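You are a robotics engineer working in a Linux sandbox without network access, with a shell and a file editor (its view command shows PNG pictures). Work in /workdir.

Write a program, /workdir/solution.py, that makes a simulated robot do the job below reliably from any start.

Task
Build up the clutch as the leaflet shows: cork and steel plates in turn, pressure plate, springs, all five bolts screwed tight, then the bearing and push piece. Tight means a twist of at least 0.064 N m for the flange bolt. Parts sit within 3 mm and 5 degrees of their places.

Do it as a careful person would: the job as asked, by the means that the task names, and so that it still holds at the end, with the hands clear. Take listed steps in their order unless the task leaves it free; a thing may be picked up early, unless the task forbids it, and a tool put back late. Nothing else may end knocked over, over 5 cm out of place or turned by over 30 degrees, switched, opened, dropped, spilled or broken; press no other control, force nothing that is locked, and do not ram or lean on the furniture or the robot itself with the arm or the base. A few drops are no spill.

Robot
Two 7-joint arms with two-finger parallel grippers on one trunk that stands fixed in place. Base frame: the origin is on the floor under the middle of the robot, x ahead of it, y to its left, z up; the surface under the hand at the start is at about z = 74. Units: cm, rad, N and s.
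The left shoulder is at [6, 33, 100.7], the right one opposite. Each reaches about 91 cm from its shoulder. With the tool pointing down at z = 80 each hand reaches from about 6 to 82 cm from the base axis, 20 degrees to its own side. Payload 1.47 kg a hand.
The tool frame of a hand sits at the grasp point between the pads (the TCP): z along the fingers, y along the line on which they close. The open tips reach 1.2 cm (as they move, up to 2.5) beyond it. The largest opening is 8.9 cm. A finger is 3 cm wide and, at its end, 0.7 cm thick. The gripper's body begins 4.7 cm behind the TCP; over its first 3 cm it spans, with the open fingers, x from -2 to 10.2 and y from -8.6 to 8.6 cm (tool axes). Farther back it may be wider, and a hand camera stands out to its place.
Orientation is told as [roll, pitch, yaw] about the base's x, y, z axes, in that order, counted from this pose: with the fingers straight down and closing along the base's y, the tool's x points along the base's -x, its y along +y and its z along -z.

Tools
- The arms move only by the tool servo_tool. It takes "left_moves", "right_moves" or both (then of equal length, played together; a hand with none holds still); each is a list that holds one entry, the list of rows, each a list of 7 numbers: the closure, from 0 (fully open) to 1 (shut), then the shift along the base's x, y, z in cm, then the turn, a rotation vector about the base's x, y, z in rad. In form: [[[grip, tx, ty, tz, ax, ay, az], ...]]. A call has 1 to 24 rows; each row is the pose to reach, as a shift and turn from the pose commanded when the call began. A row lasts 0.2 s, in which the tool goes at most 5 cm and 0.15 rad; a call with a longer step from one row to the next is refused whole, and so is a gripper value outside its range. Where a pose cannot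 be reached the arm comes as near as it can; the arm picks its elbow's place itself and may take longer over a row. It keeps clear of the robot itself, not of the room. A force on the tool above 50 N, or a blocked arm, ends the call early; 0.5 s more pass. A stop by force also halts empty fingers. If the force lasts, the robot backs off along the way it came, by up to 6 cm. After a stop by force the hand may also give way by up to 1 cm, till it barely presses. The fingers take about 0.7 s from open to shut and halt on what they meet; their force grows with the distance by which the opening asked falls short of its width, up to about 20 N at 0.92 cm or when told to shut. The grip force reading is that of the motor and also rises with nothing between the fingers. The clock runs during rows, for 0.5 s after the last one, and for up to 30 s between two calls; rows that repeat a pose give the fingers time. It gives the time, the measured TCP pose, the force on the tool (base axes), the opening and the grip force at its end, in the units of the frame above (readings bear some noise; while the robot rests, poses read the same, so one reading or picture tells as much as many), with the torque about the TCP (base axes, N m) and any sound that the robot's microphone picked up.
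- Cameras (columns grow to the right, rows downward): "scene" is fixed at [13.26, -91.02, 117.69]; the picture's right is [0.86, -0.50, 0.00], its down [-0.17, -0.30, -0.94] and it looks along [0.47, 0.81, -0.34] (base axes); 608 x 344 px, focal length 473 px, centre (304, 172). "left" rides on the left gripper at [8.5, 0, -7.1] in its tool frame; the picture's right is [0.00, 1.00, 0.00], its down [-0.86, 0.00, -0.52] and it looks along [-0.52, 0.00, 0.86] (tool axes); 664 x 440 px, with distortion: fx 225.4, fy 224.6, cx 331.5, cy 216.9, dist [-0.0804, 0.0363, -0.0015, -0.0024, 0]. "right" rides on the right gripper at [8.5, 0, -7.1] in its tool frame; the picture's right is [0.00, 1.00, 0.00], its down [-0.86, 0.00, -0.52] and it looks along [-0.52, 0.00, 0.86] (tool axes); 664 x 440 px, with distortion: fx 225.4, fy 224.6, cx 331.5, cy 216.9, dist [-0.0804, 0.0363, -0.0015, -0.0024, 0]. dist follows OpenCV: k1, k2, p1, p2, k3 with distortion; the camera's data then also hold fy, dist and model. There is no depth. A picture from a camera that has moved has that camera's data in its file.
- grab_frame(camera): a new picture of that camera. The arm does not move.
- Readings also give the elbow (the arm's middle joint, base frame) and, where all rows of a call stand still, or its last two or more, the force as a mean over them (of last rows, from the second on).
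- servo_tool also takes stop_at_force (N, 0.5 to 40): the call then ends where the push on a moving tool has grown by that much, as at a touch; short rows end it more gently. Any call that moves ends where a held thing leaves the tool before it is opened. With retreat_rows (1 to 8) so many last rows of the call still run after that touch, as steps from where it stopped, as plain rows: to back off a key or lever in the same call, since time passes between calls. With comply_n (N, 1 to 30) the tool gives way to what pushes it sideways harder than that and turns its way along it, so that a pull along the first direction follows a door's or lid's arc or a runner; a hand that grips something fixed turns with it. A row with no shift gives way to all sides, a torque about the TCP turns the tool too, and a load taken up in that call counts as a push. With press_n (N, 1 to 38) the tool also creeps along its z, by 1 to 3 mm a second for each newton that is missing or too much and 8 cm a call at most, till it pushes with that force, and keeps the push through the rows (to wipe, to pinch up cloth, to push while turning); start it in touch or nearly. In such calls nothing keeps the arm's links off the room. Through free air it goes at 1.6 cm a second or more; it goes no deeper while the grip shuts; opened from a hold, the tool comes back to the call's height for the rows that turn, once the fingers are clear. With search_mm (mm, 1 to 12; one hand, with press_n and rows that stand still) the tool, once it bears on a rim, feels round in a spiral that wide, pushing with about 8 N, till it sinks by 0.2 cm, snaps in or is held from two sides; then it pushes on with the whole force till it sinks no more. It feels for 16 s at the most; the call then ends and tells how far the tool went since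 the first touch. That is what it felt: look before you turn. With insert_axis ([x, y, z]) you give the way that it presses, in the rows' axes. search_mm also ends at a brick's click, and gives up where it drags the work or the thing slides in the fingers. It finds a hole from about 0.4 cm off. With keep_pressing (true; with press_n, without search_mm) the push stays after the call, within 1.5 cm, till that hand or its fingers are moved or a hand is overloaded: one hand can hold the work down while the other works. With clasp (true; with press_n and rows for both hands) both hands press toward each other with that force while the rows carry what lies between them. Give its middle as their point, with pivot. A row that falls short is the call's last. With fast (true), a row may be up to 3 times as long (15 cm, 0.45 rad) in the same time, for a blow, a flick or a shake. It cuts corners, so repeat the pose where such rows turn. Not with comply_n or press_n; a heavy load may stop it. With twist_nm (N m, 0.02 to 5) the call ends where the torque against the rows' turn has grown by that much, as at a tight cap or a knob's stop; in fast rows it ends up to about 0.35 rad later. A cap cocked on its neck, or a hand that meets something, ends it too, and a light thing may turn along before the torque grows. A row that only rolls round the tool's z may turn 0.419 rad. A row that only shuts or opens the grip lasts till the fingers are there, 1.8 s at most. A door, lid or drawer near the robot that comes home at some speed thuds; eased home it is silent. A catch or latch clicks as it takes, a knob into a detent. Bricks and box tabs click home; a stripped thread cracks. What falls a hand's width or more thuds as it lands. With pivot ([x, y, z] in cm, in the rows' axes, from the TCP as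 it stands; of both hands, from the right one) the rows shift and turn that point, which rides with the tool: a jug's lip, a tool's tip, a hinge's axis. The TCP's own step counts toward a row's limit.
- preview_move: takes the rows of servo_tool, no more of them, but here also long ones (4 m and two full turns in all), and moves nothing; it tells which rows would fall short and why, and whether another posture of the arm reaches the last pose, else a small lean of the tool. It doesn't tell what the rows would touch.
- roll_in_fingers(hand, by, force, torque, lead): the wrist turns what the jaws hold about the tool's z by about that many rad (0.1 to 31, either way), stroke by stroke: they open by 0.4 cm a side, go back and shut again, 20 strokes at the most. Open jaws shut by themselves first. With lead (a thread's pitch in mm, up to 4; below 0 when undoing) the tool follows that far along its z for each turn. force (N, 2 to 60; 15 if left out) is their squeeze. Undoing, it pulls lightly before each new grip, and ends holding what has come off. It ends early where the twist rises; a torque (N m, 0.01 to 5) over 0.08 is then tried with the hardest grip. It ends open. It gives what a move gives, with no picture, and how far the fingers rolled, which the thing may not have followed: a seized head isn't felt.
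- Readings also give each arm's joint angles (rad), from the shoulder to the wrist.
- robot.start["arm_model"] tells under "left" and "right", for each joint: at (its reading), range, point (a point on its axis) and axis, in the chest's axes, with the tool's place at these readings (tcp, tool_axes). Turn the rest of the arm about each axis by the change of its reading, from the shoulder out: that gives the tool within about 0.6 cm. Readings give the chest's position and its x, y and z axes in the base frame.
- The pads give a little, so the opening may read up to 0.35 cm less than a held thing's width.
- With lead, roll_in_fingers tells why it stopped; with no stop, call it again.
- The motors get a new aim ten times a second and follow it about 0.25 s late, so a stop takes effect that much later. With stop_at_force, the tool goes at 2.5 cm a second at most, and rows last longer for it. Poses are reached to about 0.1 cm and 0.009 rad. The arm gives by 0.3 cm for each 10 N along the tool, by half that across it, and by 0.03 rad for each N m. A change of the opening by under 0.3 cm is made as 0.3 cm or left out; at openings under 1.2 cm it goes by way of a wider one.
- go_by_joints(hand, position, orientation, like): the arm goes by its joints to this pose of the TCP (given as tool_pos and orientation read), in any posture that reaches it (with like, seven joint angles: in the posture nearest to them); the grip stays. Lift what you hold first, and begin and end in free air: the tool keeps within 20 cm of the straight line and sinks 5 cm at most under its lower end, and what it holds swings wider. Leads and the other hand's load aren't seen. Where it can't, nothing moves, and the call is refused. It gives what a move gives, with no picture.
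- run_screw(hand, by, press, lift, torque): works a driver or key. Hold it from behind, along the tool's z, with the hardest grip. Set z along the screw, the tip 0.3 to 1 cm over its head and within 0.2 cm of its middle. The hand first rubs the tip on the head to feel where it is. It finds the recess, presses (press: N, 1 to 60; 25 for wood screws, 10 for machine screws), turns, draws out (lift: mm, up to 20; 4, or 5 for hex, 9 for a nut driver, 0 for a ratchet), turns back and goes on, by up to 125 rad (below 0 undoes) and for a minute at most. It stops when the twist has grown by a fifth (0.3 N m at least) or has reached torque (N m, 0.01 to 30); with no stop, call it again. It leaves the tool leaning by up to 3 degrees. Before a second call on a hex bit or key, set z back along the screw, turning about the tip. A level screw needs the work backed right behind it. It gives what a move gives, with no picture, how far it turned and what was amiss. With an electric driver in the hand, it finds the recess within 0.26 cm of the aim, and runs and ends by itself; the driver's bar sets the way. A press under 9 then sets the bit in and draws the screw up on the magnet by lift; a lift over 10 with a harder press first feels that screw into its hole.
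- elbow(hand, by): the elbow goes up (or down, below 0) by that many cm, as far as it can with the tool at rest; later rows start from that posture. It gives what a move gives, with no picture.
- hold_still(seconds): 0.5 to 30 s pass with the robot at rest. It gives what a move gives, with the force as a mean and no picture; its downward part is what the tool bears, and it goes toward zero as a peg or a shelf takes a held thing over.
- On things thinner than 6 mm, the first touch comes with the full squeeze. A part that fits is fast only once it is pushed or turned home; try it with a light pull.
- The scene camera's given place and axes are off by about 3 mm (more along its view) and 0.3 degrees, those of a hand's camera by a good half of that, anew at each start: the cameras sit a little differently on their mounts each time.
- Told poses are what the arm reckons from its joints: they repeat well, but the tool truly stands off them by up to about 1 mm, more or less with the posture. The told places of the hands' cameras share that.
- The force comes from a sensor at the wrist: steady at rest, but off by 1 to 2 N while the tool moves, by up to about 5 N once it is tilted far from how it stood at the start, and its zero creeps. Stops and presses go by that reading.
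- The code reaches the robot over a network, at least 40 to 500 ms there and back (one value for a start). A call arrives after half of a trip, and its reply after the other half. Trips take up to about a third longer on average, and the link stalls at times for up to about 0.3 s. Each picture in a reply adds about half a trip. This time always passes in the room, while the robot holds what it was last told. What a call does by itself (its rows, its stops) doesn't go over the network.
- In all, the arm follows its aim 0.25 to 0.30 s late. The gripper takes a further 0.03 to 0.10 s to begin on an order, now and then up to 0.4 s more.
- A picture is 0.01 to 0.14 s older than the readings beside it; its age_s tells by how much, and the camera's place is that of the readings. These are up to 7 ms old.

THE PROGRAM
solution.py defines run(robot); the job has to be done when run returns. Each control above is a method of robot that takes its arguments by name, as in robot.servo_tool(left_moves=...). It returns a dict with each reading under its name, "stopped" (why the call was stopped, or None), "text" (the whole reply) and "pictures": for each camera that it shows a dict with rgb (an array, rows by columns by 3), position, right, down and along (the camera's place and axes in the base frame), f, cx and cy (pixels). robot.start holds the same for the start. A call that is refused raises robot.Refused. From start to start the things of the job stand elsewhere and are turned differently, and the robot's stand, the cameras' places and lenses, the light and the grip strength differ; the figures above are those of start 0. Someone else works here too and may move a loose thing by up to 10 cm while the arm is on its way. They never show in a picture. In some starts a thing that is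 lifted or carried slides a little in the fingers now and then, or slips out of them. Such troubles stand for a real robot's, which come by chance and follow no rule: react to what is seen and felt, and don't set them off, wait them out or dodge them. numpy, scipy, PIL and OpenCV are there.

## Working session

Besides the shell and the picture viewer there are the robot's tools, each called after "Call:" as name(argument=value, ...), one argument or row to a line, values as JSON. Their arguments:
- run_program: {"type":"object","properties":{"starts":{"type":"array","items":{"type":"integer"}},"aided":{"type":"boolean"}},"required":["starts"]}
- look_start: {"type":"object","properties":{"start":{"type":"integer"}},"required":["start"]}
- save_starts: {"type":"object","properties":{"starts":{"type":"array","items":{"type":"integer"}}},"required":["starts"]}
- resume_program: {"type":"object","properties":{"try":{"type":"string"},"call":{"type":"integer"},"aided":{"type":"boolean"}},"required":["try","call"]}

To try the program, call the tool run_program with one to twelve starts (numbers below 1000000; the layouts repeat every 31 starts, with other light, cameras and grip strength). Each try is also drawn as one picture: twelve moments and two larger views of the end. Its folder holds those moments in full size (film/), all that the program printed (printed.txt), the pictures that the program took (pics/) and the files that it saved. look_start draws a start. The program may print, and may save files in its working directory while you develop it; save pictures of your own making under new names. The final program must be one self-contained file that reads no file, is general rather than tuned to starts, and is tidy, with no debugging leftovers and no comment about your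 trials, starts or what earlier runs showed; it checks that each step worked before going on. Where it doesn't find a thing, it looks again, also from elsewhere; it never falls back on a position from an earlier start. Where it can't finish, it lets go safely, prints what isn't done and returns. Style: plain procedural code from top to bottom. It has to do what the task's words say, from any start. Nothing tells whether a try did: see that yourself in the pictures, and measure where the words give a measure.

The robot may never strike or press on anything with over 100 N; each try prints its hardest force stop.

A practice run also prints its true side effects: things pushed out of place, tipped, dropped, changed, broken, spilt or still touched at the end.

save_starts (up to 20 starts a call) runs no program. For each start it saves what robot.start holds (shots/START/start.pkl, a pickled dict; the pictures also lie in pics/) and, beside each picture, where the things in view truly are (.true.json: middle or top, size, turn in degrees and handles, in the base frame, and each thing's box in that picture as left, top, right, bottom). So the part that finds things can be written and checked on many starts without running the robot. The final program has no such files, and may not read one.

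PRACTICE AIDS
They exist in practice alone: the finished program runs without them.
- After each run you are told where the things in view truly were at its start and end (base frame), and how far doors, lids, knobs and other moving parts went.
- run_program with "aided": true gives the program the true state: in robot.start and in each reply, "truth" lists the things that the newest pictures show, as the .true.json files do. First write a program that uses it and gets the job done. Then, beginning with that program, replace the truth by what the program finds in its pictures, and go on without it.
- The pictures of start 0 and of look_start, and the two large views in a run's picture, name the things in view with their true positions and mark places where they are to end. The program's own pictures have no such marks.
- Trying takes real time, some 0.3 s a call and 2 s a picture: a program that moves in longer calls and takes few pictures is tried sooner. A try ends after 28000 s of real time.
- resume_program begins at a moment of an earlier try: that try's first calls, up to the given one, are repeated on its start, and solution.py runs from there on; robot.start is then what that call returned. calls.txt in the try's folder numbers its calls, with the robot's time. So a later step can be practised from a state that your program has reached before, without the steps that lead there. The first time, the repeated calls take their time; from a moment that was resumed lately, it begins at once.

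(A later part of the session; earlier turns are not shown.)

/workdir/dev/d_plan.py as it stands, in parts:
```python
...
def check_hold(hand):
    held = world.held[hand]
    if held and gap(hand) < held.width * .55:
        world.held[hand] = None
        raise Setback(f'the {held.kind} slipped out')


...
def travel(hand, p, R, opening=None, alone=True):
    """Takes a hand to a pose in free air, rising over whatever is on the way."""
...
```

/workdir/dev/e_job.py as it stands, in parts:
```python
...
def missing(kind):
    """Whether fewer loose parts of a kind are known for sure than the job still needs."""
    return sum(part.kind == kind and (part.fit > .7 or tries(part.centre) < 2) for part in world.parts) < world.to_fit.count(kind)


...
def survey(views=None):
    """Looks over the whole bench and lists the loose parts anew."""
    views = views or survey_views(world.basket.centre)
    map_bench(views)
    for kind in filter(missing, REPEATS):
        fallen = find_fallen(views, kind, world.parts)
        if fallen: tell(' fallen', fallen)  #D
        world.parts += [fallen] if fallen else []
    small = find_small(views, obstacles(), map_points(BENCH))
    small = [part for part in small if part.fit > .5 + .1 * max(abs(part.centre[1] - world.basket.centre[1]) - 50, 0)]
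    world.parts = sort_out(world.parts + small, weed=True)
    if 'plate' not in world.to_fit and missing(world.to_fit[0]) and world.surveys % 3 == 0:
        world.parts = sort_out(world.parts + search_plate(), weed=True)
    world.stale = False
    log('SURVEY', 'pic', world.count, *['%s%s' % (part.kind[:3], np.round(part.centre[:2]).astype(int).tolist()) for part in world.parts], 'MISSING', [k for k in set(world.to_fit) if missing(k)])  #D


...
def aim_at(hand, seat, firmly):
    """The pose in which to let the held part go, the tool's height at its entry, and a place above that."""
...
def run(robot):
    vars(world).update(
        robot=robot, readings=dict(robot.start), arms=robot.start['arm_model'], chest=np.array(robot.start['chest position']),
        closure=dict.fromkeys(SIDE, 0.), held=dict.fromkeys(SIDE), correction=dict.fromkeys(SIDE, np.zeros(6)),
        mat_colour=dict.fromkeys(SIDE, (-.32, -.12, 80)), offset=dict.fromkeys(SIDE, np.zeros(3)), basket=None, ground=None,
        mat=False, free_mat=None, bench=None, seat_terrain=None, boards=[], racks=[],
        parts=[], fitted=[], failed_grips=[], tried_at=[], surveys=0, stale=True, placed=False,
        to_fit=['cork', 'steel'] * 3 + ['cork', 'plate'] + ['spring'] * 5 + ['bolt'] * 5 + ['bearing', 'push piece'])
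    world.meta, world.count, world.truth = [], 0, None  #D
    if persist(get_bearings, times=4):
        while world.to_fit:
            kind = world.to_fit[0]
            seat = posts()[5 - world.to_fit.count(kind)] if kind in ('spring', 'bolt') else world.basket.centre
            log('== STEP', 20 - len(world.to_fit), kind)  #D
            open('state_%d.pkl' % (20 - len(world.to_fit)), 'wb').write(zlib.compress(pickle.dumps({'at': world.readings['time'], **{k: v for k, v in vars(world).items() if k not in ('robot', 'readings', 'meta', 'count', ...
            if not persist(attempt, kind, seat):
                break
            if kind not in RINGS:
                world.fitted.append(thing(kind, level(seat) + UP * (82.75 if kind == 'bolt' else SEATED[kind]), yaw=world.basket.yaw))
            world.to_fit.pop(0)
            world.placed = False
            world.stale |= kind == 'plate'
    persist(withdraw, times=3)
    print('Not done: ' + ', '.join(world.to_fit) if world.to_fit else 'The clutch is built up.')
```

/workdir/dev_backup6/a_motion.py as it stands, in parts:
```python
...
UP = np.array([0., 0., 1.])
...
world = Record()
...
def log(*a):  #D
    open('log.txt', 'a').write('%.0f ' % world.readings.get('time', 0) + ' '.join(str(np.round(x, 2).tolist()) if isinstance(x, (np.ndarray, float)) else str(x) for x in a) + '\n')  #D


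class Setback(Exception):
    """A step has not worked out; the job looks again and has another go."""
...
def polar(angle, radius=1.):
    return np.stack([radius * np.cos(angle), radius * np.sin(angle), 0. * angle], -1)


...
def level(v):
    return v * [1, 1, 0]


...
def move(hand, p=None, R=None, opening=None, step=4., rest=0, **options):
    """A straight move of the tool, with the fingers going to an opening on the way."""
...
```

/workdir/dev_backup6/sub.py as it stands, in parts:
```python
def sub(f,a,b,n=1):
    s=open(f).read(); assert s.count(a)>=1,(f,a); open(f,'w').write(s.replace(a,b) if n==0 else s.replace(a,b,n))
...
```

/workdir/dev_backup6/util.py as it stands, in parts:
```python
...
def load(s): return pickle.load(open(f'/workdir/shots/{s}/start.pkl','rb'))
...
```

```bash
cd /workdir/dev; export OMP_NUM_THREADS=1; cat > t56.py <<'EOF'
import pickle,glob,numpy as np,collections,sys
res=collections.defaultdict(list)
for f in sorted(glob.glob('/workdir/runs/02[234]_start*')):
    meta=pickle.load(open(f+'/meta.pkl','rb'))
    seen={}
    for m in meta[-4:]:
        for t in m['truth'] or []:
            c=np.array(t['centre']); seen[(t['name'],tuple(np.round(c*[1,1,3]).astype(int)))]=t
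    pl=[t for t in seen.values() if t['name']=='pressure plate']
    if not pl: print(f,'no plate'); continue
    b=np.array(pl[0]['centre']); cx=56.5 if b[0]<59 else 61.5; cy=round(b[1]/5)*5
    for t in seen.values():
        c=np.array(t['centre']); d=c[:2]-[cx,cy]
        if np.hypot(*d)<4 and c[2]<83.2:
            if t['name'] in('clutch spring','flange bolt'):
                a=np.arange(5)*2*np.pi/5; e=np.hypot(*(d[:,None]-2.85*np.array([np.cos(a),np.sin(a)]))).min()
            else: e=np.hypot(*d)
            res[t['name']].append((e,min(t['tilt'],180-t['tilt']),c[2]))
for k,v in res.items():
    v=np.array(v); print(k,len(v),'off max %.2f'%v[:,0].max(),'tilt max %.1f'%v[:,1].max(),'z %.2f..%.2f'%(v[:,2].min(),v[:,2].max()), np.histogram(v[:,1],[0,1,2,3,4,5,90])[0])
print(meta[-1]['truth'][0])
EOF
python t56.py; grep -h "rolled" ../runs/024_start67/log.txt | cut -c1-420 | head -12; grep -h "HEARD" ../runs/02[234]*/log.txt | cut -c1-200 | sed 's/^[0-9]* *//' | sort | uniq -c
```

```text
cork friction plate 112 off max 0.10 tilt max 0.0 z 78.10..79.50 [112   0   0   0   0   0]
steel clutch plate 84 off max 0.14 tilt max 0.0 z 78.40..79.30 [84  0  0  0  0  0]
pressure plate 28 off max 0.10 tilt max 0.0 z 80.70..80.70 [28  0  0  0  0  0]
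clutch spring 140 off max 0.12 tilt max 0.0 z 80.90..80.90 [140   0   0   0   0   0]
release bearing 28 off max 0.14 tilt max 0.0 z 82.30..82.30 [28  0  0  0  0  0]
flange bolt 29 off max 0.05 tilt max 0.0 z 82.70..82.70 [29  0  0  0  0  0]
{'name': 'cork friction plate', 'centre': [56.5, -15.0, 78.1], 'size': [12.9, 12.9, 0.3], 'yaw': -90.0, 'tilt': 0, 'foot_top_z': [78.0, 78.3]}
706   rolled ['fingers rolled: 18.85'] [-0.01, -0.09, -0.4] 2.07
788   rolled ['fingers rolled: 17.994'] [-0.01, -0.13, -0.33] 1.88
906   rolled ['fingers rolled: 18.85'] [-0.09, -0.06, -0.27] 1.88
989   rolled ['fingers rolled: 17.994'] [-0.0, -0.09, -0.28] 1.88
1106   rolled ['fingers rolled: 18.85'] [-0.0, -0.11, -0.23] 2.17
1187   rolled ['fingers rolled: 17.994'] [-0.06, -0.12, -0.42] 2.13
1312   rolled ['fingers rolled: 18.85'] [0.11, -0.24, -0.42] 2.13
1394   rolled ['fingers rolled: 17.82'] [0.16, -0.27, -0.32] 2.07
1524   rolled ['fingers rolled: 18.675'] [-0.07, -0.01, -0.31] 1.88
1605   rolled ['fingers rolled: 17.994'] [0.07, -0.04, -0.32] 1.88
      1 HEARD ['heard: thud']
```

```bash
cd /workdir; cat dev/x_hang.py; cat dev/mkresume.py
```

```text
_measure, _seat, _attempt = measure_hold, seat_part, attempt
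RNG = np.random.default_rng(int(abs(hash(str(__import__('os').getcwd()))) % 10000))
def measure_hold(hand, view):
    _measure(hand, view); held = world.held[hand]
    if norm(level(as_held(held, *pose(hand)).centre - world.basket.centre)) < 2 and held.kind in RINGS:
        e = RNG.choice([-1, 1]) * RNG.uniform(.05, .28); o = polar(RNG.uniform(0, 7), RNG.uniform(0, .5))
        held.axes = held.axes @ turn_z(e); held.centre = held.centre + o; log('INJECT', e * 57.3, o)
def top_ring(kind):
    f = [t for t in world.truth if kind in t['name'] and norm(level(np.array(t['centre']) - world.basket.centre)) < 4]
    return max(f, key=lambda t: t['centre'][2]) if f else None
def check_view(hand):
    R = turn_z(heading(world.basket.centre - shoulder(hand)) + PI) @ turn([0, .3, 0]) @ POINTING_DOWN
    travel(hand, world.basket.centre + 6.5 * UP - 17 * R @ CAMERA_LOOKS - R @ CAMERA_AT, R, WIDEST); look(hand)
def seat_part(hand, seat):
    kind = world.held[hand].kind; _seat(hand, seat); look(hand)
    if kind not in RINGS: return
    for k in range(4):
        check_view(hand); t = top_ring(kind); c = np.array(t['centre'])
        dy = wrap(np.radians(t['yaw']) - world.basket.yaw, 2 * PI / REPEATS[kind])
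        log('RING', kind, 'pic', world.count, c - level(world.basket.centre), 'dyaw', dy * 57.3, 'tilt', t['tilt'])
        if (c[2] < 79.65 and t['tilt'] < 2) or k == 3: break
        R = turn_z(heading(world.basket.centre - shoulder(hand)) + PI + (0, 1.2, -1.)[k]) @ POINTING_DOWN
        p = level(c) + UP * (80. + tip_reach(WIDEST))
        travel(hand, p + 2.5 * UP, R, WIDEST); settle(hand, p + 1.8 * UP, R)
        short = lower(hand, p, R, .15, 2.5); p0, R0 = pose(hand); shift = level(world.basket.centre - c)
        rows = [(p0 + s * shift, turn_z(-s * dy) @ R0) for s in np.linspace(0, 1, 7)[1:]]
        rows += [(p0 + shift + polar(a * 1.5, .1), turn_z(-dy + .1 * np.sin(a)) @ R0) for a in np.linspace(0, 2 * PI, 13)[1:]]
        follow(hand, rows, press_n=2)
        log('TWIST touch', 80 + short, 'end', pose(hand)[0][2] - tip_reach(WIDEST), world.readings[hand + '_contact_force'], gap(hand))
        move(hand, level(pose(hand)[0]) + UP * (p[2] + 3), step=1.)
COUNT = [0]
def attempt(kind, seat):
    if kind == 'plate': raise SystemExit
    COUNT[0] += 1
    if COUNT[0] in (6, 8):
        hand, _ = pick(choose(kind), seat); _measure(hand, look(hand)); part = set_down(hand); world.parts[-1].fit = 1; log('FLAT ON MAT', kind)
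        world.tried_at += [p.centre for p in world.parts if p.kind == kind and p is not part] * 3
        return False
    return _attempt(kind, seat)
_run = run
def run(robot):
    try: _run(robot)
    except SystemExit: pass
"""usage: mkresume.py RUN STEP [LAST] [extra.py] -> builds solution.py that resumes there; prints the call number"""
import sys,pickle,base64,zlib,os,re,glob
run,step=sys.argv[1],int(sys.argv[2]); last=int(sys.argv[3]) if len(sys.argv)>3 else 99
folder=glob.glob(f'/workdir/runs/{run}')[0]
raw=open(f'{folder}/state_{step}.pkl','rb').read(); t=pickle.loads(zlib.decompress(raw))['at']
calls=[l.split() for l in open(folder+'/calls.txt') if re.match(r'\d+ ',l)]
print('call',[c[:3] for c in calls if abs(float(c[1])-t)<.45], t)
open('x_resume.py','w').write((open(sys.argv[4]).read() if len(sys.argv)>4 else '')+f'''
import base64
STATE=pickle.loads(zlib.decompress(base64.b64decode({base64.b64encode(raw)!r})))
_run0,_attempt0=run,attempt
def get_bearings():
    vars(world).update(STATE); world.to_fit=world.to_fit[len(world.to_fit)-{20-step}:]; world.seat_terrain=heights(fixtures())
    if not hasattr(world,'boards'):
        world.boards=[]
        for p in world.parts: p.rivals={{p.kind:p}}
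    return True
def attempt(kind,seat):
    if 20-len(world.to_fit)>{last}: raise SystemExit
    return _attempt0(kind,seat)
def run(robot):
    robot.start.setdefault('arm_model',STATE['arms'])
    try: _run0(robot)
    except SystemExit: pass
''')
os.system('./build.sh x_resume.py')
```

```bash
cd /workdir/runs; grep -h "stopped:" 02[234]*/log.txt | sed 's/^[0-9]* *//; s/row [0-9]*/row N/; s/left hand/H/; s/right hand/H/; s/stroke [0-9]*/stroke N/' | cut -c1-110 | sort | uniq -c | sort -rn; cd ../dev; cat > t57.py <<'EOF'
import glob,re,collections,numpy as np
tot=[]
for f in sorted(glob.glob('/workdir/runs/02[34]_start*')):
    cur=None
    for l in open(f+'/log.txt'):
        if '== STEP' in l:
            if cur and cur[1]: tot.append((f[-11:],cur[0],cur[1],cur[2]))
            cur=[l.split()[3],[],[]]
        m=re.search(r'fingers rolled: ([\d.]+)',l)
        if m: cur[1].append(float(m[1]))
        m=re.search(r'top bolt \[.*, (.*)\]',l)
        if m: cur[2].append(float(m[1]))
s=np.array([sum(t[2]) for t in tot]); print(len(s),np.percentile(s,[0,5,50,95,100]))
for t in tot:
    if abs(sum(t[2])-37)>1.5: print(t)
e=np.array([t[3][-1] for t in tot]); print(np.percentile(e,[0,5,50,95,100]))
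e=np.array([t[3][0]-t[3][-1] for t in tot]); print(np.percentile(e,[0,5,50,95,100]))
EOF
python t57.py; grep -n "roll_in" ../runs/024_start67/calls.txt | head -4 | cut -c1-400
```

```text
    567 stopped: stopped in row N (H): the force on the tool changed by as much as was asked; the commanded 
    371 stopped: stopped in row N (H): the force on the tool changed by as much as was asked; the commanded
    226 stopped: stopped in row N (H): the force on the tool changed by as much as was asked; the commanded p
    140 stopped: the twist at the wrist rose to the torque asked for
     63 stopped: stopped in row N (H): it sank and bears again, or is held from two sides; the commanded pos
     20 stopped: stopped in row N (H): it sank and bears again, or is held from two sides; the commanded pose
      8 stopped: stopped in row N (H): the held thing left the tool; the commanded pose is now the measured o
      5 stopped: stopped in row N (H): the held thing left the tool; the commanded pose is now the measured 
      4 stopped: the grip shut on nothing
      2 stopped: the jaws are shut, and hold nothing
      2 stopped: stopped in row N (H): the held thing left the tool; the commanded pose is now the measured
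80 [36.46    36.477   37.1665  37.89885 38.764  ]
('023_start42', '15', [19.024, 19.024, 0.716], [0.49, 0.2, -0.09, -0.11])
[-0.15   -0.13   -0.08    0.0305  0.07  ]
[-0.48  0.57  0.6   0.62  0.63]
440:440 705.6 s roll_in_fingers
453:453 788.4 s roll_in_fingers
497:497 906.4 s roll_in_fingers
510:510 988.6 s roll_in_fingers
```

```bash
cd /workdir/runs; for r in 02[1234]_*; do grep -n "held thing left" $r/log.txt | while IFS=: read n rest; do echo "## $r"; sed -n "$((n-3)),$((n+1))p" $r/log.txt | cut -c1-130; done; done 2>/dev/null | head -150; head -c 1500 024_start65/calls.txt
```

```text
## 021_start10
283  hover plate [71.53, -18.94, 75.7] tilt 0 yaw 16 fit 0.87 pic 42 TRUTH [-0.03, -0.06, -0.1] yaw -73 tilt 0
283  grip right fit lean 0.00 cost 0.0 open 4.4 rise 0.00 [71.53, -18.93, 78.91]
291  shut short 0.0 gap 3.12 of 3.1 [0.03, -0.03, 0.04] [0.5, -0.2, 0.5]
293    stopped: stopped in row 5 (right hand): the held thing left the tool; the commanded pose is now the measured 
293 SETBACK the plate slipped out
## 021_start17
57  hover cork [69.88, 10.43, 75.47] tilt 0 yaw 5 fit 0.85 pic 11 TRUTH [0.02, 0.07, 0.03] yaw -39 tilt 0
57  grip left fit lean 0.00 cost 0.0 open 3.1 rise 0.00 [70.08, 15.88, 77.52]
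62  shut short 0.0 gap 2.04 of 1.8 [0.02, -0.02, 0.0] [-0.1, -0.3, 0.0]
65    stopped: stopped in row 6 (left hand): the held thing left the tool; the commanded pose is now the measured o
65 SETBACK the cork slipped out
## 021_start21
414    last view 5.02 0.86
414  hover bearing [44.53, -0.17, 76.16] tilt 31 yaw 0 fit 0.91 pic 65 TRUTH [0.17, -0.03, -0.06] yaw 83 tilt 11
414  grip left fit lean 0.20 cost 0.7 open 3.8 rise 0.00 [44.31, 0.23, 78.55]
421    stopped: stopped in row 1 (left hand): the held thing left the tool; the commanded pose is now the measured o
421  shut short 0.0 gap 0.0 of 2.5 [0.07, 0.01, 0.02] [0.4, 0.4, -0.1]
## 021_start4
799  hover spring [80.08, 28.47, 75.6] tilt 0 yaw 0 fit 0.90 pic 125 TRUTH [0.02, 0.03, 0.0] yaw -20 tilt 0
799  grip left fit lean 0.20 cost 0.5 open 2.8 rise 0.00 [79.65, 28.72, 78.78]
804  shut short 0.0 gap 1.52 of 1.5 [-0.0, -0.01, -0.04] [0.4, 0.4, 0.2]
809    stopped: stopped in row 15 (left hand): the held thing left the tool; the commanded pose is now the measured 
809 SETBACK the spring slipped out
## 022_start13
195  hover steel [55.64, -51.71, 75.49] tilt 0 yaw -1 fit 0.83 pic 29 TRUTH [-0.04, -0.09, 0.01] yaw -62 tilt 0
195  grip right fit lean 0.00 cost 0.0 open 2.9 rise 0.00 [56.17, -46.64, 77.57]
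202  shut short 0.0 gap 1.6 of 1.6 [-0.02, 0.01, 0.04] [-0.3, 0.0, -0.1]
203    stopped: stopped in row 5 (right hand): the held thing left the tool; the commanded pose is now the measured 
203 SETBACK the steel slipped out
## 022_start19
1840  hover bolt [37.05, -1.19, 74.9] tilt 108 yaw 0 fit 0.83 pic 139 
1840  grip left pass lean 0.00 cost 0.0 open 1.9 rise 0.00 [35.15, -1.63, 77.23]
1846  shut short 0.0 gap 0.56 of 0.6 [-0.0, 0.04, 0.07] [-0.3, -1.6, 0.2]
1848    stopped: stopped in row 5 (left hand): the held thing left the tool; the commanded pose is now the measured o
1848 SETBACK the bolt slipped out
## 022_start22
143  hover cork [68.34, 21.73, 75.58] tilt 0 yaw 10 fit 0.87 pic 25 TRUTH [0.06, 0.07, -0.08] yaw -35 tilt 0
143  grip left fit lean 0.00 cost 0.0 open 3.1 rise 0.00 [68.53, 16.28, 77.63]
147  shut short 0.0 gap 2.04 of 1.8 [-0.03, -0.03, 0.01] [-0.1, -0.1, 0.2]
149    stopped: stopped in row 6 (left hand): the held thing left the tool; the commanded pose is now the measured o
149 SETBACK the cork slipped out
## 023_start33
929  hover bolt [46.85, -21.92, 74.87] tilt 47 yaw 0 fit 0.76 pic 105 
929  grip right rough lean 0.30 cost 1.4 open 3.1 rise 0.00 [46.25, -21.95, 77.22]
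936  shut short 0.0 gap 1.72 of 1.8 [-0.05, 0.02, 0.01] [-0.4, 0.1, 0.6]
941    stopped: stopped in row 10 (right hand): the held thing left the tool; the commanded pose is now the measured
941 SETBACK the bolt slipped out
## 023_start37
111  grip left fit lean 0.00 cost 0.7 open 3.1 rise 0.37 [66.66, 16.74, 77.98]
118    stopped: stopped in row 9 (left hand): the force on the tool changed by as much as was asked; the commanded p
121  shut short 0.02 gap 1.84 of 1.8 [0.08, -0.03, 0.03] [-2.1, 0.6, 6.0]
122    stopped: stopped in row 5 (left hand): the held thing left the tool; the commanded pose is now the measured o
122 SETBACK the cork slipped out
## 023_start37
337  hover steel [71.57, -35.07, 75.46] tilt 0 yaw -5 fit 0.86 pic 44 TRUTH [-0.07, 0.07, 0.04] yaw -35 tilt 0
337  grip right fit lean 0.00 cost 0.0 open 2.9 rise 0.00 [71.75, -29.97, 77.54]
345  shut short 0.0 gap 1.59 of 1.6 [-0.01, -0.01, -0.03] [0.3, 0.1, -0.1]
347    stopped: stopped in row 5 (right hand): the held thing left the tool; the commanded pose is now the measured 
347 SETBACK the steel slipped out
## 023_start37
782  hover spring [65.99, 26.61, 75.6] tilt 0 yaw 0 fit 0.86 pic 102 TRUTH [-0.09, -0.01, 0.0] yaw 175 tilt 0
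782  grip left fit lean 0.00 cost 0.0 open 2.8 rise 0.00 [65.99, 26.61, 78.83]
788  shut short 0.0 gap 1.57 of 1.5 [-0.02, -0.09, -0.03] [-0.5, 0.1, 0.2]
793    stopped: stopped in row 5 (left hand): the held thing left the tool; the commanded pose is now the measured o
793 SETBACK the spring slipped out
## 023_start39
215  hover steel [53.42, -36.3, 75.44] tilt 0 yaw -8 fit 0.83 pic 31 TRUTH [0.08, -0.1, 0.06] yaw -69 tilt 0
215  grip right fit lean 0.00 cost 0.0 open 2.9 rise 0.00 [52.19, -41.25, 77.54]
220  shut short 0.0 gap 1.59 of 1.6 [0.03, 0.05, -0.05] [0.1, -0.1, 0.1]
222    stopped: stopped in row 6 (right hand): the held thing left the tool; the commanded pose is now the measured 
222 SETBACK the steel slipped out
## 023_start42
697    contorted left [3.06, -1.34, -1.6, 0.44, -1.32, 1.49, 2.74] [0.16, 1.1, 0.0, 0.84, 0.21, 0.96, 2.42]
697    REFUSED go_by_joints left [65.53, -14.23, 93.64]
700    fell short left [65.53, -14.23, 89.64] [72.43, -0.32, 93.7] [3.06, -1.31, -1.6, 0.87, -1.29, 1.42, 2.97]
701    stopped: stopped in row 2 (left hand): the held thing left the tool; the commanded pose is now the measured o
701    HEARD ['heard: thud']
## 023_start52
2136  hover bearing [39.92, -6.82, 74.5] tilt 0 yaw 0 fit 0.92 pic 140 TRUTH [-0.12, -0.08, 0.0] yaw 115 tilt 0
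2136  grip left fit lean 0.00 cost 0.0 open 3.8 rise 0.00 [39.92, -6.82, 76.92]
2143  shut short 0.0 gap 2.55 of 2.5 [-0.04, -0.01, 0.04] [-0.6, 0.4, 0.8]
2147    stopped: stopped in row 6 (left hand): the held thing left the tool; the commanded pose is now the measured o
2147 SETBACK the bearing slipped out
## 023_start61
206  shut short 0.0 gap 1.99 of 1.8 [-0.03, 0.02, 0.03] [0.1, 0.5, 0.2]
208   expected cork [73.89, 32.47, 79.01] tilt 0 yaw -4 fit 1.00 pic 34 TRUTH [-0.09, -0.07, 0.09] yaw -6 tilt 0
208   measured cork [73.82, 32.47, 78.98] tilt 0 yaw -5 fit 0.75 pic 34 TRUTH [-0.02, -0.07, 0.12] yaw -6 tilt 0
211    stopped: stopped in row 7 (left hand): the held thing left the tool; the commanded pose is now the measured o
211 SETBACK the cork slipped out
## 023_start61
308  shut short 0.0 gap 1.57 of 1.6 [-0.05, -0.01, -0.02] [-0.2, -0.6, 0.2]
310   expected steel [57.4, -40.53, 79.06] tilt 0 yaw 2 fit 1.00 pic 52 TRUTH [-0.1, 0.03, 0.04] yaw -58 tilt 0
310   measured steel [57.36, -40.47, 79.07] tilt 0 yaw 2 fit 0.89 pic 52 TRUTH [-0.06, -0.03, 0.03] yaw -58 tilt 0
313    stopped: stopped in row 10 (right hand): the held thing left the tool; the commanded pose is now the measured
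313 SETBACK the steel slipped out
## 023_start61
383    last view 2.57 0.77
383  hover bolt [60.07, -14.89, 74.92] tilt 52 yaw 0 fit 0.78 pic 67 TRUTH [-0.07, -0.01, -0.12] yaw -94 tilt 56
383  grip right rough lean 0.10 cost 2.0 open 3.1 rise 0.17 [59.99, -15.08, 77.48]
390    stopped: stopped in row 1 (right hand): the held thing left the tool; the commanded pose is now the measured 
390  shut short 0.0 gap 0.0 of 1.8 [0.28, 0.23, 0.67] [0.0, -0.5, 1.9]
## 024_start65
131  shut short -0.11 gap 2.05 of 1.8 [0.01, 0.08, -0.12] [-1.2, -0.6, 4.8]
133   expected cork [48.79, 9.83, 78.72] tilt 0 yaw -7 fit 1.00 pic 22 TRUTH [0.01, -0.03, 0.08] yaw -97 tilt 0
133   measured cork [48.97, 9.78, 78.73] tilt 0 yaw -7 fit 0.91 pic 22 TRUTH [-0.17, 0.02, 0.07] yaw -97 tilt 0
136    stopped: stopped in row 5 (right hand): the held thing left the tool; the commanded pose is now the measured 
136 SETBACK the cork slipped out
## 024_start65
362  shut short 0.0 gap 1.92 of 1.8 [0.06, 0.04, 0.07] [-0.1, 0.0, 0.4]
365   expected cork [50.6, 25.62, 78.92] tilt 0 yaw 18 fit 1.00 pic 59 TRUTH [-0.1, 0.18, 0.08] yaw -72 tilt 0
365   measured cork [50.53, 25.77, 78.95] tilt 0 yaw 17 fit 0.82 pic 59 TRUTH [-0.03, 0.03, 0.05] yaw -72 tilt 0
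368    stopped: stopped in row 6 (left hand): the held thing left the tool; the commanded pose is now the measured o
368 SETBACK the cork slipped out
1 3.1 s go_by_joints
2 6.2 s go_by_joints
3 8.1 s servo_tool
4 8.5 s grab_frame
5 11.6 s servo_tool
6 12.0 s grab_frame
7 14.0 s servo_tool
8 14.4 s grab_frame
9 16.4 s servo_tool
10 16.7 s grab_frame
11 19.2 s servo_tool
12 19.6 s grab_frame
13 21.1 s servo_tool
14 23.6 s go_by_joints
15 24.9 s servo_tool
16 25.4 s grab_frame
17 27.1 s servo_tool
18 27.7 s grab_frame
19 31.4 s servo_tool
20 31.8 s grab_frame
21 34.2 s servo_tool
22 35.9 s servo_tool
23 36.3 s grab_frame
24 40.7 s servo_tool
25 41.0 s grab_frame
26 42.6 s servo_tool
27 44.7 s go_by_joints
28 46.0 s servo_tool
29 46.4 s grab_frame
30 48.4 s servo_tool
31 48.8 s grab_frame
32 51.1 s servo_tool
33 51.5 s grab_frame
34 53.1 s servo_tool
35 55.7 s go_by_joints
36 57.0 s servo_tool
37 57.4 s grab_frame
38 59.4 s servo_tool
39 59.9 s grab_frame
40 63.3 s servo_tool
41 63.8 s grab_frame
42 70.2 s servo_tool
43 71.6 s servo_tool
44 75.0 s go_by_joints
45 76.8 s servo_tool
46 77.2 s grab_frame
47 82.1 s servo_tool
48 82.6 s grab_frame
49 86.9 s servo_tool
50 89.1 s servo_tool
51 90.5 s servo_tool
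52 93.7 s go_by_joints
53 95.6 s servo_tool
54 96.0 s grab_frame
55 100.2 s servo_tool
56 100.5 s grab_frame
57 116.0 s servo_tool
58 117.3 s servo_tool
59 120.0 s go_by_joints
60 122.7 s servo_tool
61 123.1 s grab_frame
62 124.8 s servo_tool
63 127.8 s servo_tool
64 130.8 s servo_tool
65 132.9 s servo_tool
66 133.4 s grab_frame
67 135.6 s servo_tool
68 138.8 s servo_tool
69 139.1 s grab_frame
70 141.6 s servo_tool
71 142.0 s 
```

```bash
cd /workdir/dev; cp -r /workdir/dev /tmp/dev_v6 2>/dev/null; mkdir -p ../dev_backup7; cp a_motion.py b_views.py c_find.py d_plan.py e_job.py ../dev_backup7/; cat sub.py; python - <<'EOF'
from sub import *
sub(D,"""        world.held[hand] = None
        raise Setback(f'the {held.kind} slipped out')""","""        world.held[hand], world.dropped = None, True
        raise Setback(f'the {held.kind} slipped out')""")
sub(J,"missing(world.to_fit[0]) and world.surveys % 3 == 0:","missing(world.to_fit[0]) and (world.dropped or world.surveys % 3 == 0):")
sub(J,"stale=True, placed=False,","stale=True, placed=False, dropped=False,")
sub(J,"""            world.placed = False
            world.stale |=""","""            world.placed = world.dropped = False
            world.stale |=""")
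EOF
cat > x_drop.py <<'EOF'

import os
RNG = np.random.default_rng(zlib.crc32(os.getcwd().encode()))
INJECT, LAST, LIMIT = {9: 1, 11: 1, 13: 1, 14: 1}, 14, 2400
_seat_part, _attempt, _run = seat_part, attempt, run
def seat_part(hand, seat):
    step = 20 - len(world.to_fit)
    if INJECT.get(step):
        INJECT[step] -= 1
        held = world.held[hand]
        R = aim_at(hand, seat, False)[1]
        c = level(world.basket.centre) + polar(np.array(RNG.uniform(0, 7)), RNG.uniform(1.5, 5.5)) + UP * (85.6 if step < 14 else 86.2)
        travel(hand, c - R @ held.centre, R)
        move(hand, opening=3, rest=3); move(hand, opening=0)
        log('INJECT drop', held.kind, c - level(world.basket.centre), 'pic', world.count)
        check_hold(hand)
    _seat_part(hand, seat)
def attempt(kind, seat):
    if 20 - len(world.to_fit) > LAST: raise SystemExit
    return _attempt(kind, seat)
def run(robot):
    try: _run(robot)
    except SystemExit: pass
EOF
./build.sh x_drop.py
```

```text
def sub(f,a,b,n=1):
    s=open(f).read(); assert s.count(a)>=1,(f,a); open(f,'w').write(s.replace(a,b) if n==0 else s.replace(a,b,n))
def between(f,a,b,new):
    s=open(f).read(); i=s.index(a); j=s.index(b,i+1) if b else len(s); open(f,'w').write(s[:i]+new+s[j:])
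A,B,C,D,J='a_motion.py','b_views.py','c_find.py','d_plan.py','e_job.py'
1975 ../solution.py
```

Call:
run_program(
  starts=[69,72,75,77],
  aided=true,
)

```text
start 69: the program ran to its end; ended at 2184 s after 1183 calls; force stops 0; side effects: none; picture: runs/025_start69/film.png
truly, at the start (base frame, cm): cork friction plate middle [48.9, 21.6, 75.5], turned -92.0 degrees; steel clutch plate middle [47.4, -20.4, 75.5], turned -79.0 degrees; cork friction plate middle [49.5, 37.6, 75.5], turned -66.0 degrees; steel clutch plate middle [47.3, -36.4, 75.5], turned -57.0 degrees; cork friction plate middle [71.5, 19.0, 75.5], turned -38.0 degrees; steel clutch plate middle [66.0, -36.1, 75.5], turned -31.0 degrees; cork friction plate middle [71.5, 35.0, 75.5], turned -12.0 degrees; pressure plate middle [71.5, -19.0, 75.6], turned -73.0 degrees; clutch spring middle [79.2, 24.8, 75.6], turned 110.0 degrees; clutch spring middle [65.3, 27.8, 74.7], turned -96.0 degrees; clutch spring middle [50.7, 12.9, 74.7], turned 177.0 degrees; clutch spring middle [42.6, -26.8, 75.6], turned 162.0 degrees; clutch spring middle [47.4, -21.9, 75.2], turned 89.0 degrees; release bearing middle [77.0, -6.2, 75.9], turned 114.0 degrees; push piece middle [59.2, -9.3, 75.2], turned -172.0 degrees; flange bolt middle [69.0, 8.0, 75.5], turned -90.0 degrees
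truly, at the end (base frame, cm): cork friction plate middle [56.5, 0.0, 79.5], turned -90.0 degrees; cork friction plate middle [56.5, 0.0, 78.6], turned -135.0 degrees; cork friction plate middle [56.5, 0.0, 78.1], turned -90.0 degrees; cork friction plate middle [56.5, -0.1, 79.1], turned 45.0 degrees; pressure plate middle [56.5, 0.0, 80.7], turned -17.0 degrees; clutch spring middle [59.4, 0.0, 80.9], turned 7.0 degrees; clutch spring middle [54.1, 1.7, 80.9], turned 59.0 degrees; clutch spring middle [54.2, -1.7, 80.9], turned 139.0 degrees; clutch spring middle [57.4, 2.7, 80.9], turned -89.0 degrees; clutch spring middle [57.4, -2.7, 80.9], turned 51.0 degrees; release bearing middle [77.0, -6.2, 75.9], turned 114.0 degrees; push piece middle [42.2, -0.1, 74.8], turned -103.0 degrees; flange bolt middle [59.3, 0.0, 82.7], turned 115.0 degrees; flange bolt middle [66.4, 5.7, 74.8], turned -41.0 degrees; flange bolt middle [53.6, -4.3, 82.0], turned -28.0 degrees; flange bolt middle [57.4, 2.7, 82.7], turned -107.0 degrees
Setback: the cork slipped out
Setback: the spring slipped out
Setback: the spring slipped out
Setback: the bolt is not where it was
Setback: the bolt slipped out
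Setback: the bolt is not where it was
Setback: the grip on the bolt failed
Setback: the grip on the bolt failed
Setback: the bolt slipped out
Setback: the bolt is not where it was

start 72: the program ran to its end; ended at 1722 s after 925 calls; force stops 0; side effects: none; picture: runs/025_start72/film.png
truly, at the start (base frame, cm): cork friction plate middle [52.1, 20.6, 75.5], turned -68.0 degrees; steel clutch plate middle [51.3, -19.6, 75.5], turned -70.0 degrees; cork friction plate middle [46.1, 35.5, 75.5], turned -42.0 degrees; steel clutch plate middle [53.9, -35.4, 75.5], turned -48.0 degrees; cork friction plate middle [71.5, 19.0, 75.5], turned -38.0 degrees; steel clutch plate middle [79.8, -36.0, 75.5], turned -41.0 degrees; cork friction plate middle [71.5, 35.0, 75.5], turned -12.0 degrees; pressure plate middle [71.5, -19.0, 75.6], turned -73.0 degrees; clutch spring middle [44.2, 20.0, 75.6], turned 36.0 degrees; clutch spring middle [54.7, 28.4, 75.6], turned -34.0 degrees; clutch spring middle [77.4, 24.6, 75.6], turned 53.0 degrees; clutch spring middle [59.2, 9.7, 75.6], turned 120.0 degrees; clutch spring middle [82.9, -32.4, 77.2], turned -134.0 degrees; release bearing middle [71.8, 31.6, 75.5], turned -103.0 degrees; push piece middle [77.0, -4.0, 75.4], turned -90.0 degrees; flange bolt middle [69.0, 8.0, 75.5], turned -90.0 degrees
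truly, at the end (base frame, cm): cork friction plate middle [56.5, -0.1, 78.1], turned -45.0 degrees; cork friction plate middle [56.5, 0.0, 79.1], turned 0.0 degrees; cork friction plate middle [56.5, 0.0, 79.5], turned -135.0 degrees; pressure plate middle [56.5, 0.0, 80.7], turned -90.0 degrees; clutch spring middle [54.2, 1.7, 80.9], turned -1.0 degrees; clutch spring middle [54.2, -1.7, 80.9], turned -117.0 degrees; clutch spring middle [57.4, -2.7, 80.9], turned 40.0 degrees; clutch spring middle [59.4, 0.0, 80.9], turned 130.0 degrees; clutch spring middle [57.4, 2.7, 80.9], turned -101.0 degrees; release bearing middle [72.0, 31.6, 75.0], turned -108.0 degrees; push piece middle [77.0, -4.0, 75.4], turned -90.0 degrees; flange bolt middle [57.4, 2.7, 82.7], turned -68.0 degrees; flange bolt middle [59.3, 0.0, 82.7], turned 115.0 degrees; flange bolt middle [57.6, -20.9, 74.9], turned 110.0 degrees; flange bolt middle [49.4, -10.5, 74.9], turned -72.0 degrees; flange bolt middle [64.6, -9.9, 74.9], turned -77.0 degrees
Setback: the bearing slipped out
Setback: the spring slipped out
Setback: the spring slipped out
Setback: the bolt is not where it was
Setback: the bolt slipped out
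Setback: the bolt slipped out

start 75: the program ran to its end; ended at 1849 s after 1019 calls; force stops 0; side effects: none; picture: runs/025_start75/film.png
truly, at the start (base frame, cm): cork friction plate middle [55.5, 4.0, 75.5], turned -90.0 degrees; steel clutch plate middle [57.0, -35.8, 75.5], turned -84.0 degrees; cork friction plate middle [55.5, 20.0, 75.5], turned -64.0 degrees; steel clutch plate middle [55.6, -51.8, 75.5], turned -62.0 degrees; cork friction plate middle [71.7, 3.9, 75.5], turned -40.0 degrees; steel clutch plate middle [78.1, -51.0, 75.5], turned -32.0 degrees; cork friction plate middle [71.5, 20.0, 75.5], turned -12.0 degrees; pressure plate middle [71.5, -34.0, 75.6], turned -73.0 degrees; clutch spring middle [46.0, -0.1, 75.6], turned -50.0 degrees; clutch spring middle [81.5, 14.1, 75.6], turned -18.0 degrees; clutch spring middle [52.5, -23.4, 76.4], turned 150.0 degrees; clutch spring middle [78.7, -48.3, 76.1], turned -159.0 degrees; clutch spring middle [77.7, -17.3, 77.0], turned -108.0 degrees; release bearing middle [64.4, 16.1, 75.3], turned 106.0 degrees; push piece middle [47.1, -19.0, 75.2], turned -103.0 degrees; flange bolt middle [69.0, -7.0, 75.5], turned -90.0 degrees
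truly, at the end (base frame, cm): cork friction plate middle [56.5, -15.0, 78.6], turned -90.0 degrees; cork friction plate middle [56.5, -15.0, 78.1], turned -45.0 degrees; cork friction plate middle [56.5, -15.0, 79.5], turned -90.0 degrees; pressure plate middle [56.5, -15.0, 80.7], turned -18.0 degrees; clutch spring middle [59.4, -15.0, 80.9], turned -93.0 degrees; clutch spring middle [54.2, -13.3, 80.9], turned -83.0 degrees; clutch spring middle [54.1, -16.7, 80.9], turned -161.0 degrees; clutch spring middle [57.4, -17.7, 80.9], turned -10.0 degrees; clutch spring middle [57.4, -12.3, 80.9], turned 98.0 degrees; release bearing middle [64.4, 16.1, 75.3], turned 106.0 degrees; push piece middle [47.1, -19.0, 75.2], turned -103.0 degrees; flange bolt middle [55.0, -15.9, 82.5], turned 126.0 degrees; flange bolt middle [33.1, -22.1, 74.9], turned -81.0 degrees; flange bolt middle [57.4, -12.3, 82.7], turned -71.0 degrees; flange bolt middle [59.3, -15.0, 82.7], turned 6.0 degrees; flange bolt middle [42.7, -17.9, 74.9], turned -21.0 degrees
Setback: the spring slipped out
Setback: the spring slipped out
Setback: the bolt is not where it was
Setback: the bolt slipped out
Setback: the bolt slipped out
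Setback: the bolt is not where it was
Setback: the bolt is not where it was
Setback: the bolt is not where it was

start 77: the program ran to its end; ended at 1804 s after 779 calls; force stops 0; side effects: none; picture: runs/025_start77/film.png
truly, at the start (base frame, cm): cork friction plate middle [60.8, 10.6, 75.5], turned -89.0 degrees; steel clutch plate middle [58.6, -28.8, 75.5], turned -86.0 degrees; cork friction plate middle [60.4, 26.6, 75.5], turned -63.0 degrees; steel clutch plate middle [56.6, -44.7, 75.5], turned -64.0 degrees; cork friction plate middle [76.5, 9.0, 75.5], turned -38.0 degrees; steel clutch plate middle [72.5, -46.6, 75.5], turned -42.0 degrees; cork friction plate middle [76.5, 25.0, 75.5], turned -12.0 degrees; pressure plate middle [76.5, -29.0, 75.6], turned -73.0 degrees; clutch spring middle [50.5, 3.2, 75.6], turned -95.0 degrees; clutch spring middle [50.1, -2.1, 74.7], turned -90.0 degrees; clutch spring middle [64.7, -22.0, 74.7], turned -71.0 degrees; clutch spring middle [57.3, -28.8, 76.1], turned 91.0 degrees; clutch spring middle [64.2, -41.9, 75.6], turned 53.0 degrees; release bearing middle [83.1, 16.9, 74.5], turned -18.0 degrees; push piece middle [82.0, -14.0, 75.4], turned -90.0 degrees; flange bolt middle [63.0, -18.7, 75.4], turned -123.0 degrees
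truly, at the end (base frame, cm): cork friction plate middle [61.5, -10.0, 79.1], turned -45.0 degrees; cork friction plate middle [61.5, -10.0, 78.1], turned 0.0 degrees; cork friction plate middle [61.5, -10.0, 79.5], turned 0.0 degrees; pressure plate middle [61.5, -10.0, 80.7], turned -18.0 degrees; clutch spring middle [64.3, -10.1, 80.9], turned -122.0 degrees; clutch spring middle [59.1, -11.7, 80.9], turned -114.0 degrees; clutch spring middle [62.4, -12.7, 80.9], turned 62.0 degrees; clutch spring middle [59.2, -8.3, 80.9], turned 112.0 degrees; clutch spring middle [62.4, -7.3, 80.9], turned 81.0 degrees; release bearing middle [83.1, 16.9, 74.5], turned -18.0 degrees; push piece middle [82.0, -13.9, 75.4], turned -91.0 degrees; flange bolt middle [63.0, -18.7, 75.4], turned -123.0 degrees; flange bolt middle [71.7, -11.9, 75.1], turned 22.0 degrees; flange bolt middle [51.0, -13.1, 74.9], turned -140.0 degrees; flange bolt middle [64.3, -10.0, 82.7], turned 10.0 degrees; flange bolt middle [62.4, -7.3, 82.7], turned 168.0 degrees
Setback: the spring slipped out
Setback: the spring slipped out
Setback: the bolt slipped out
Setback: the bolt slipped out
```

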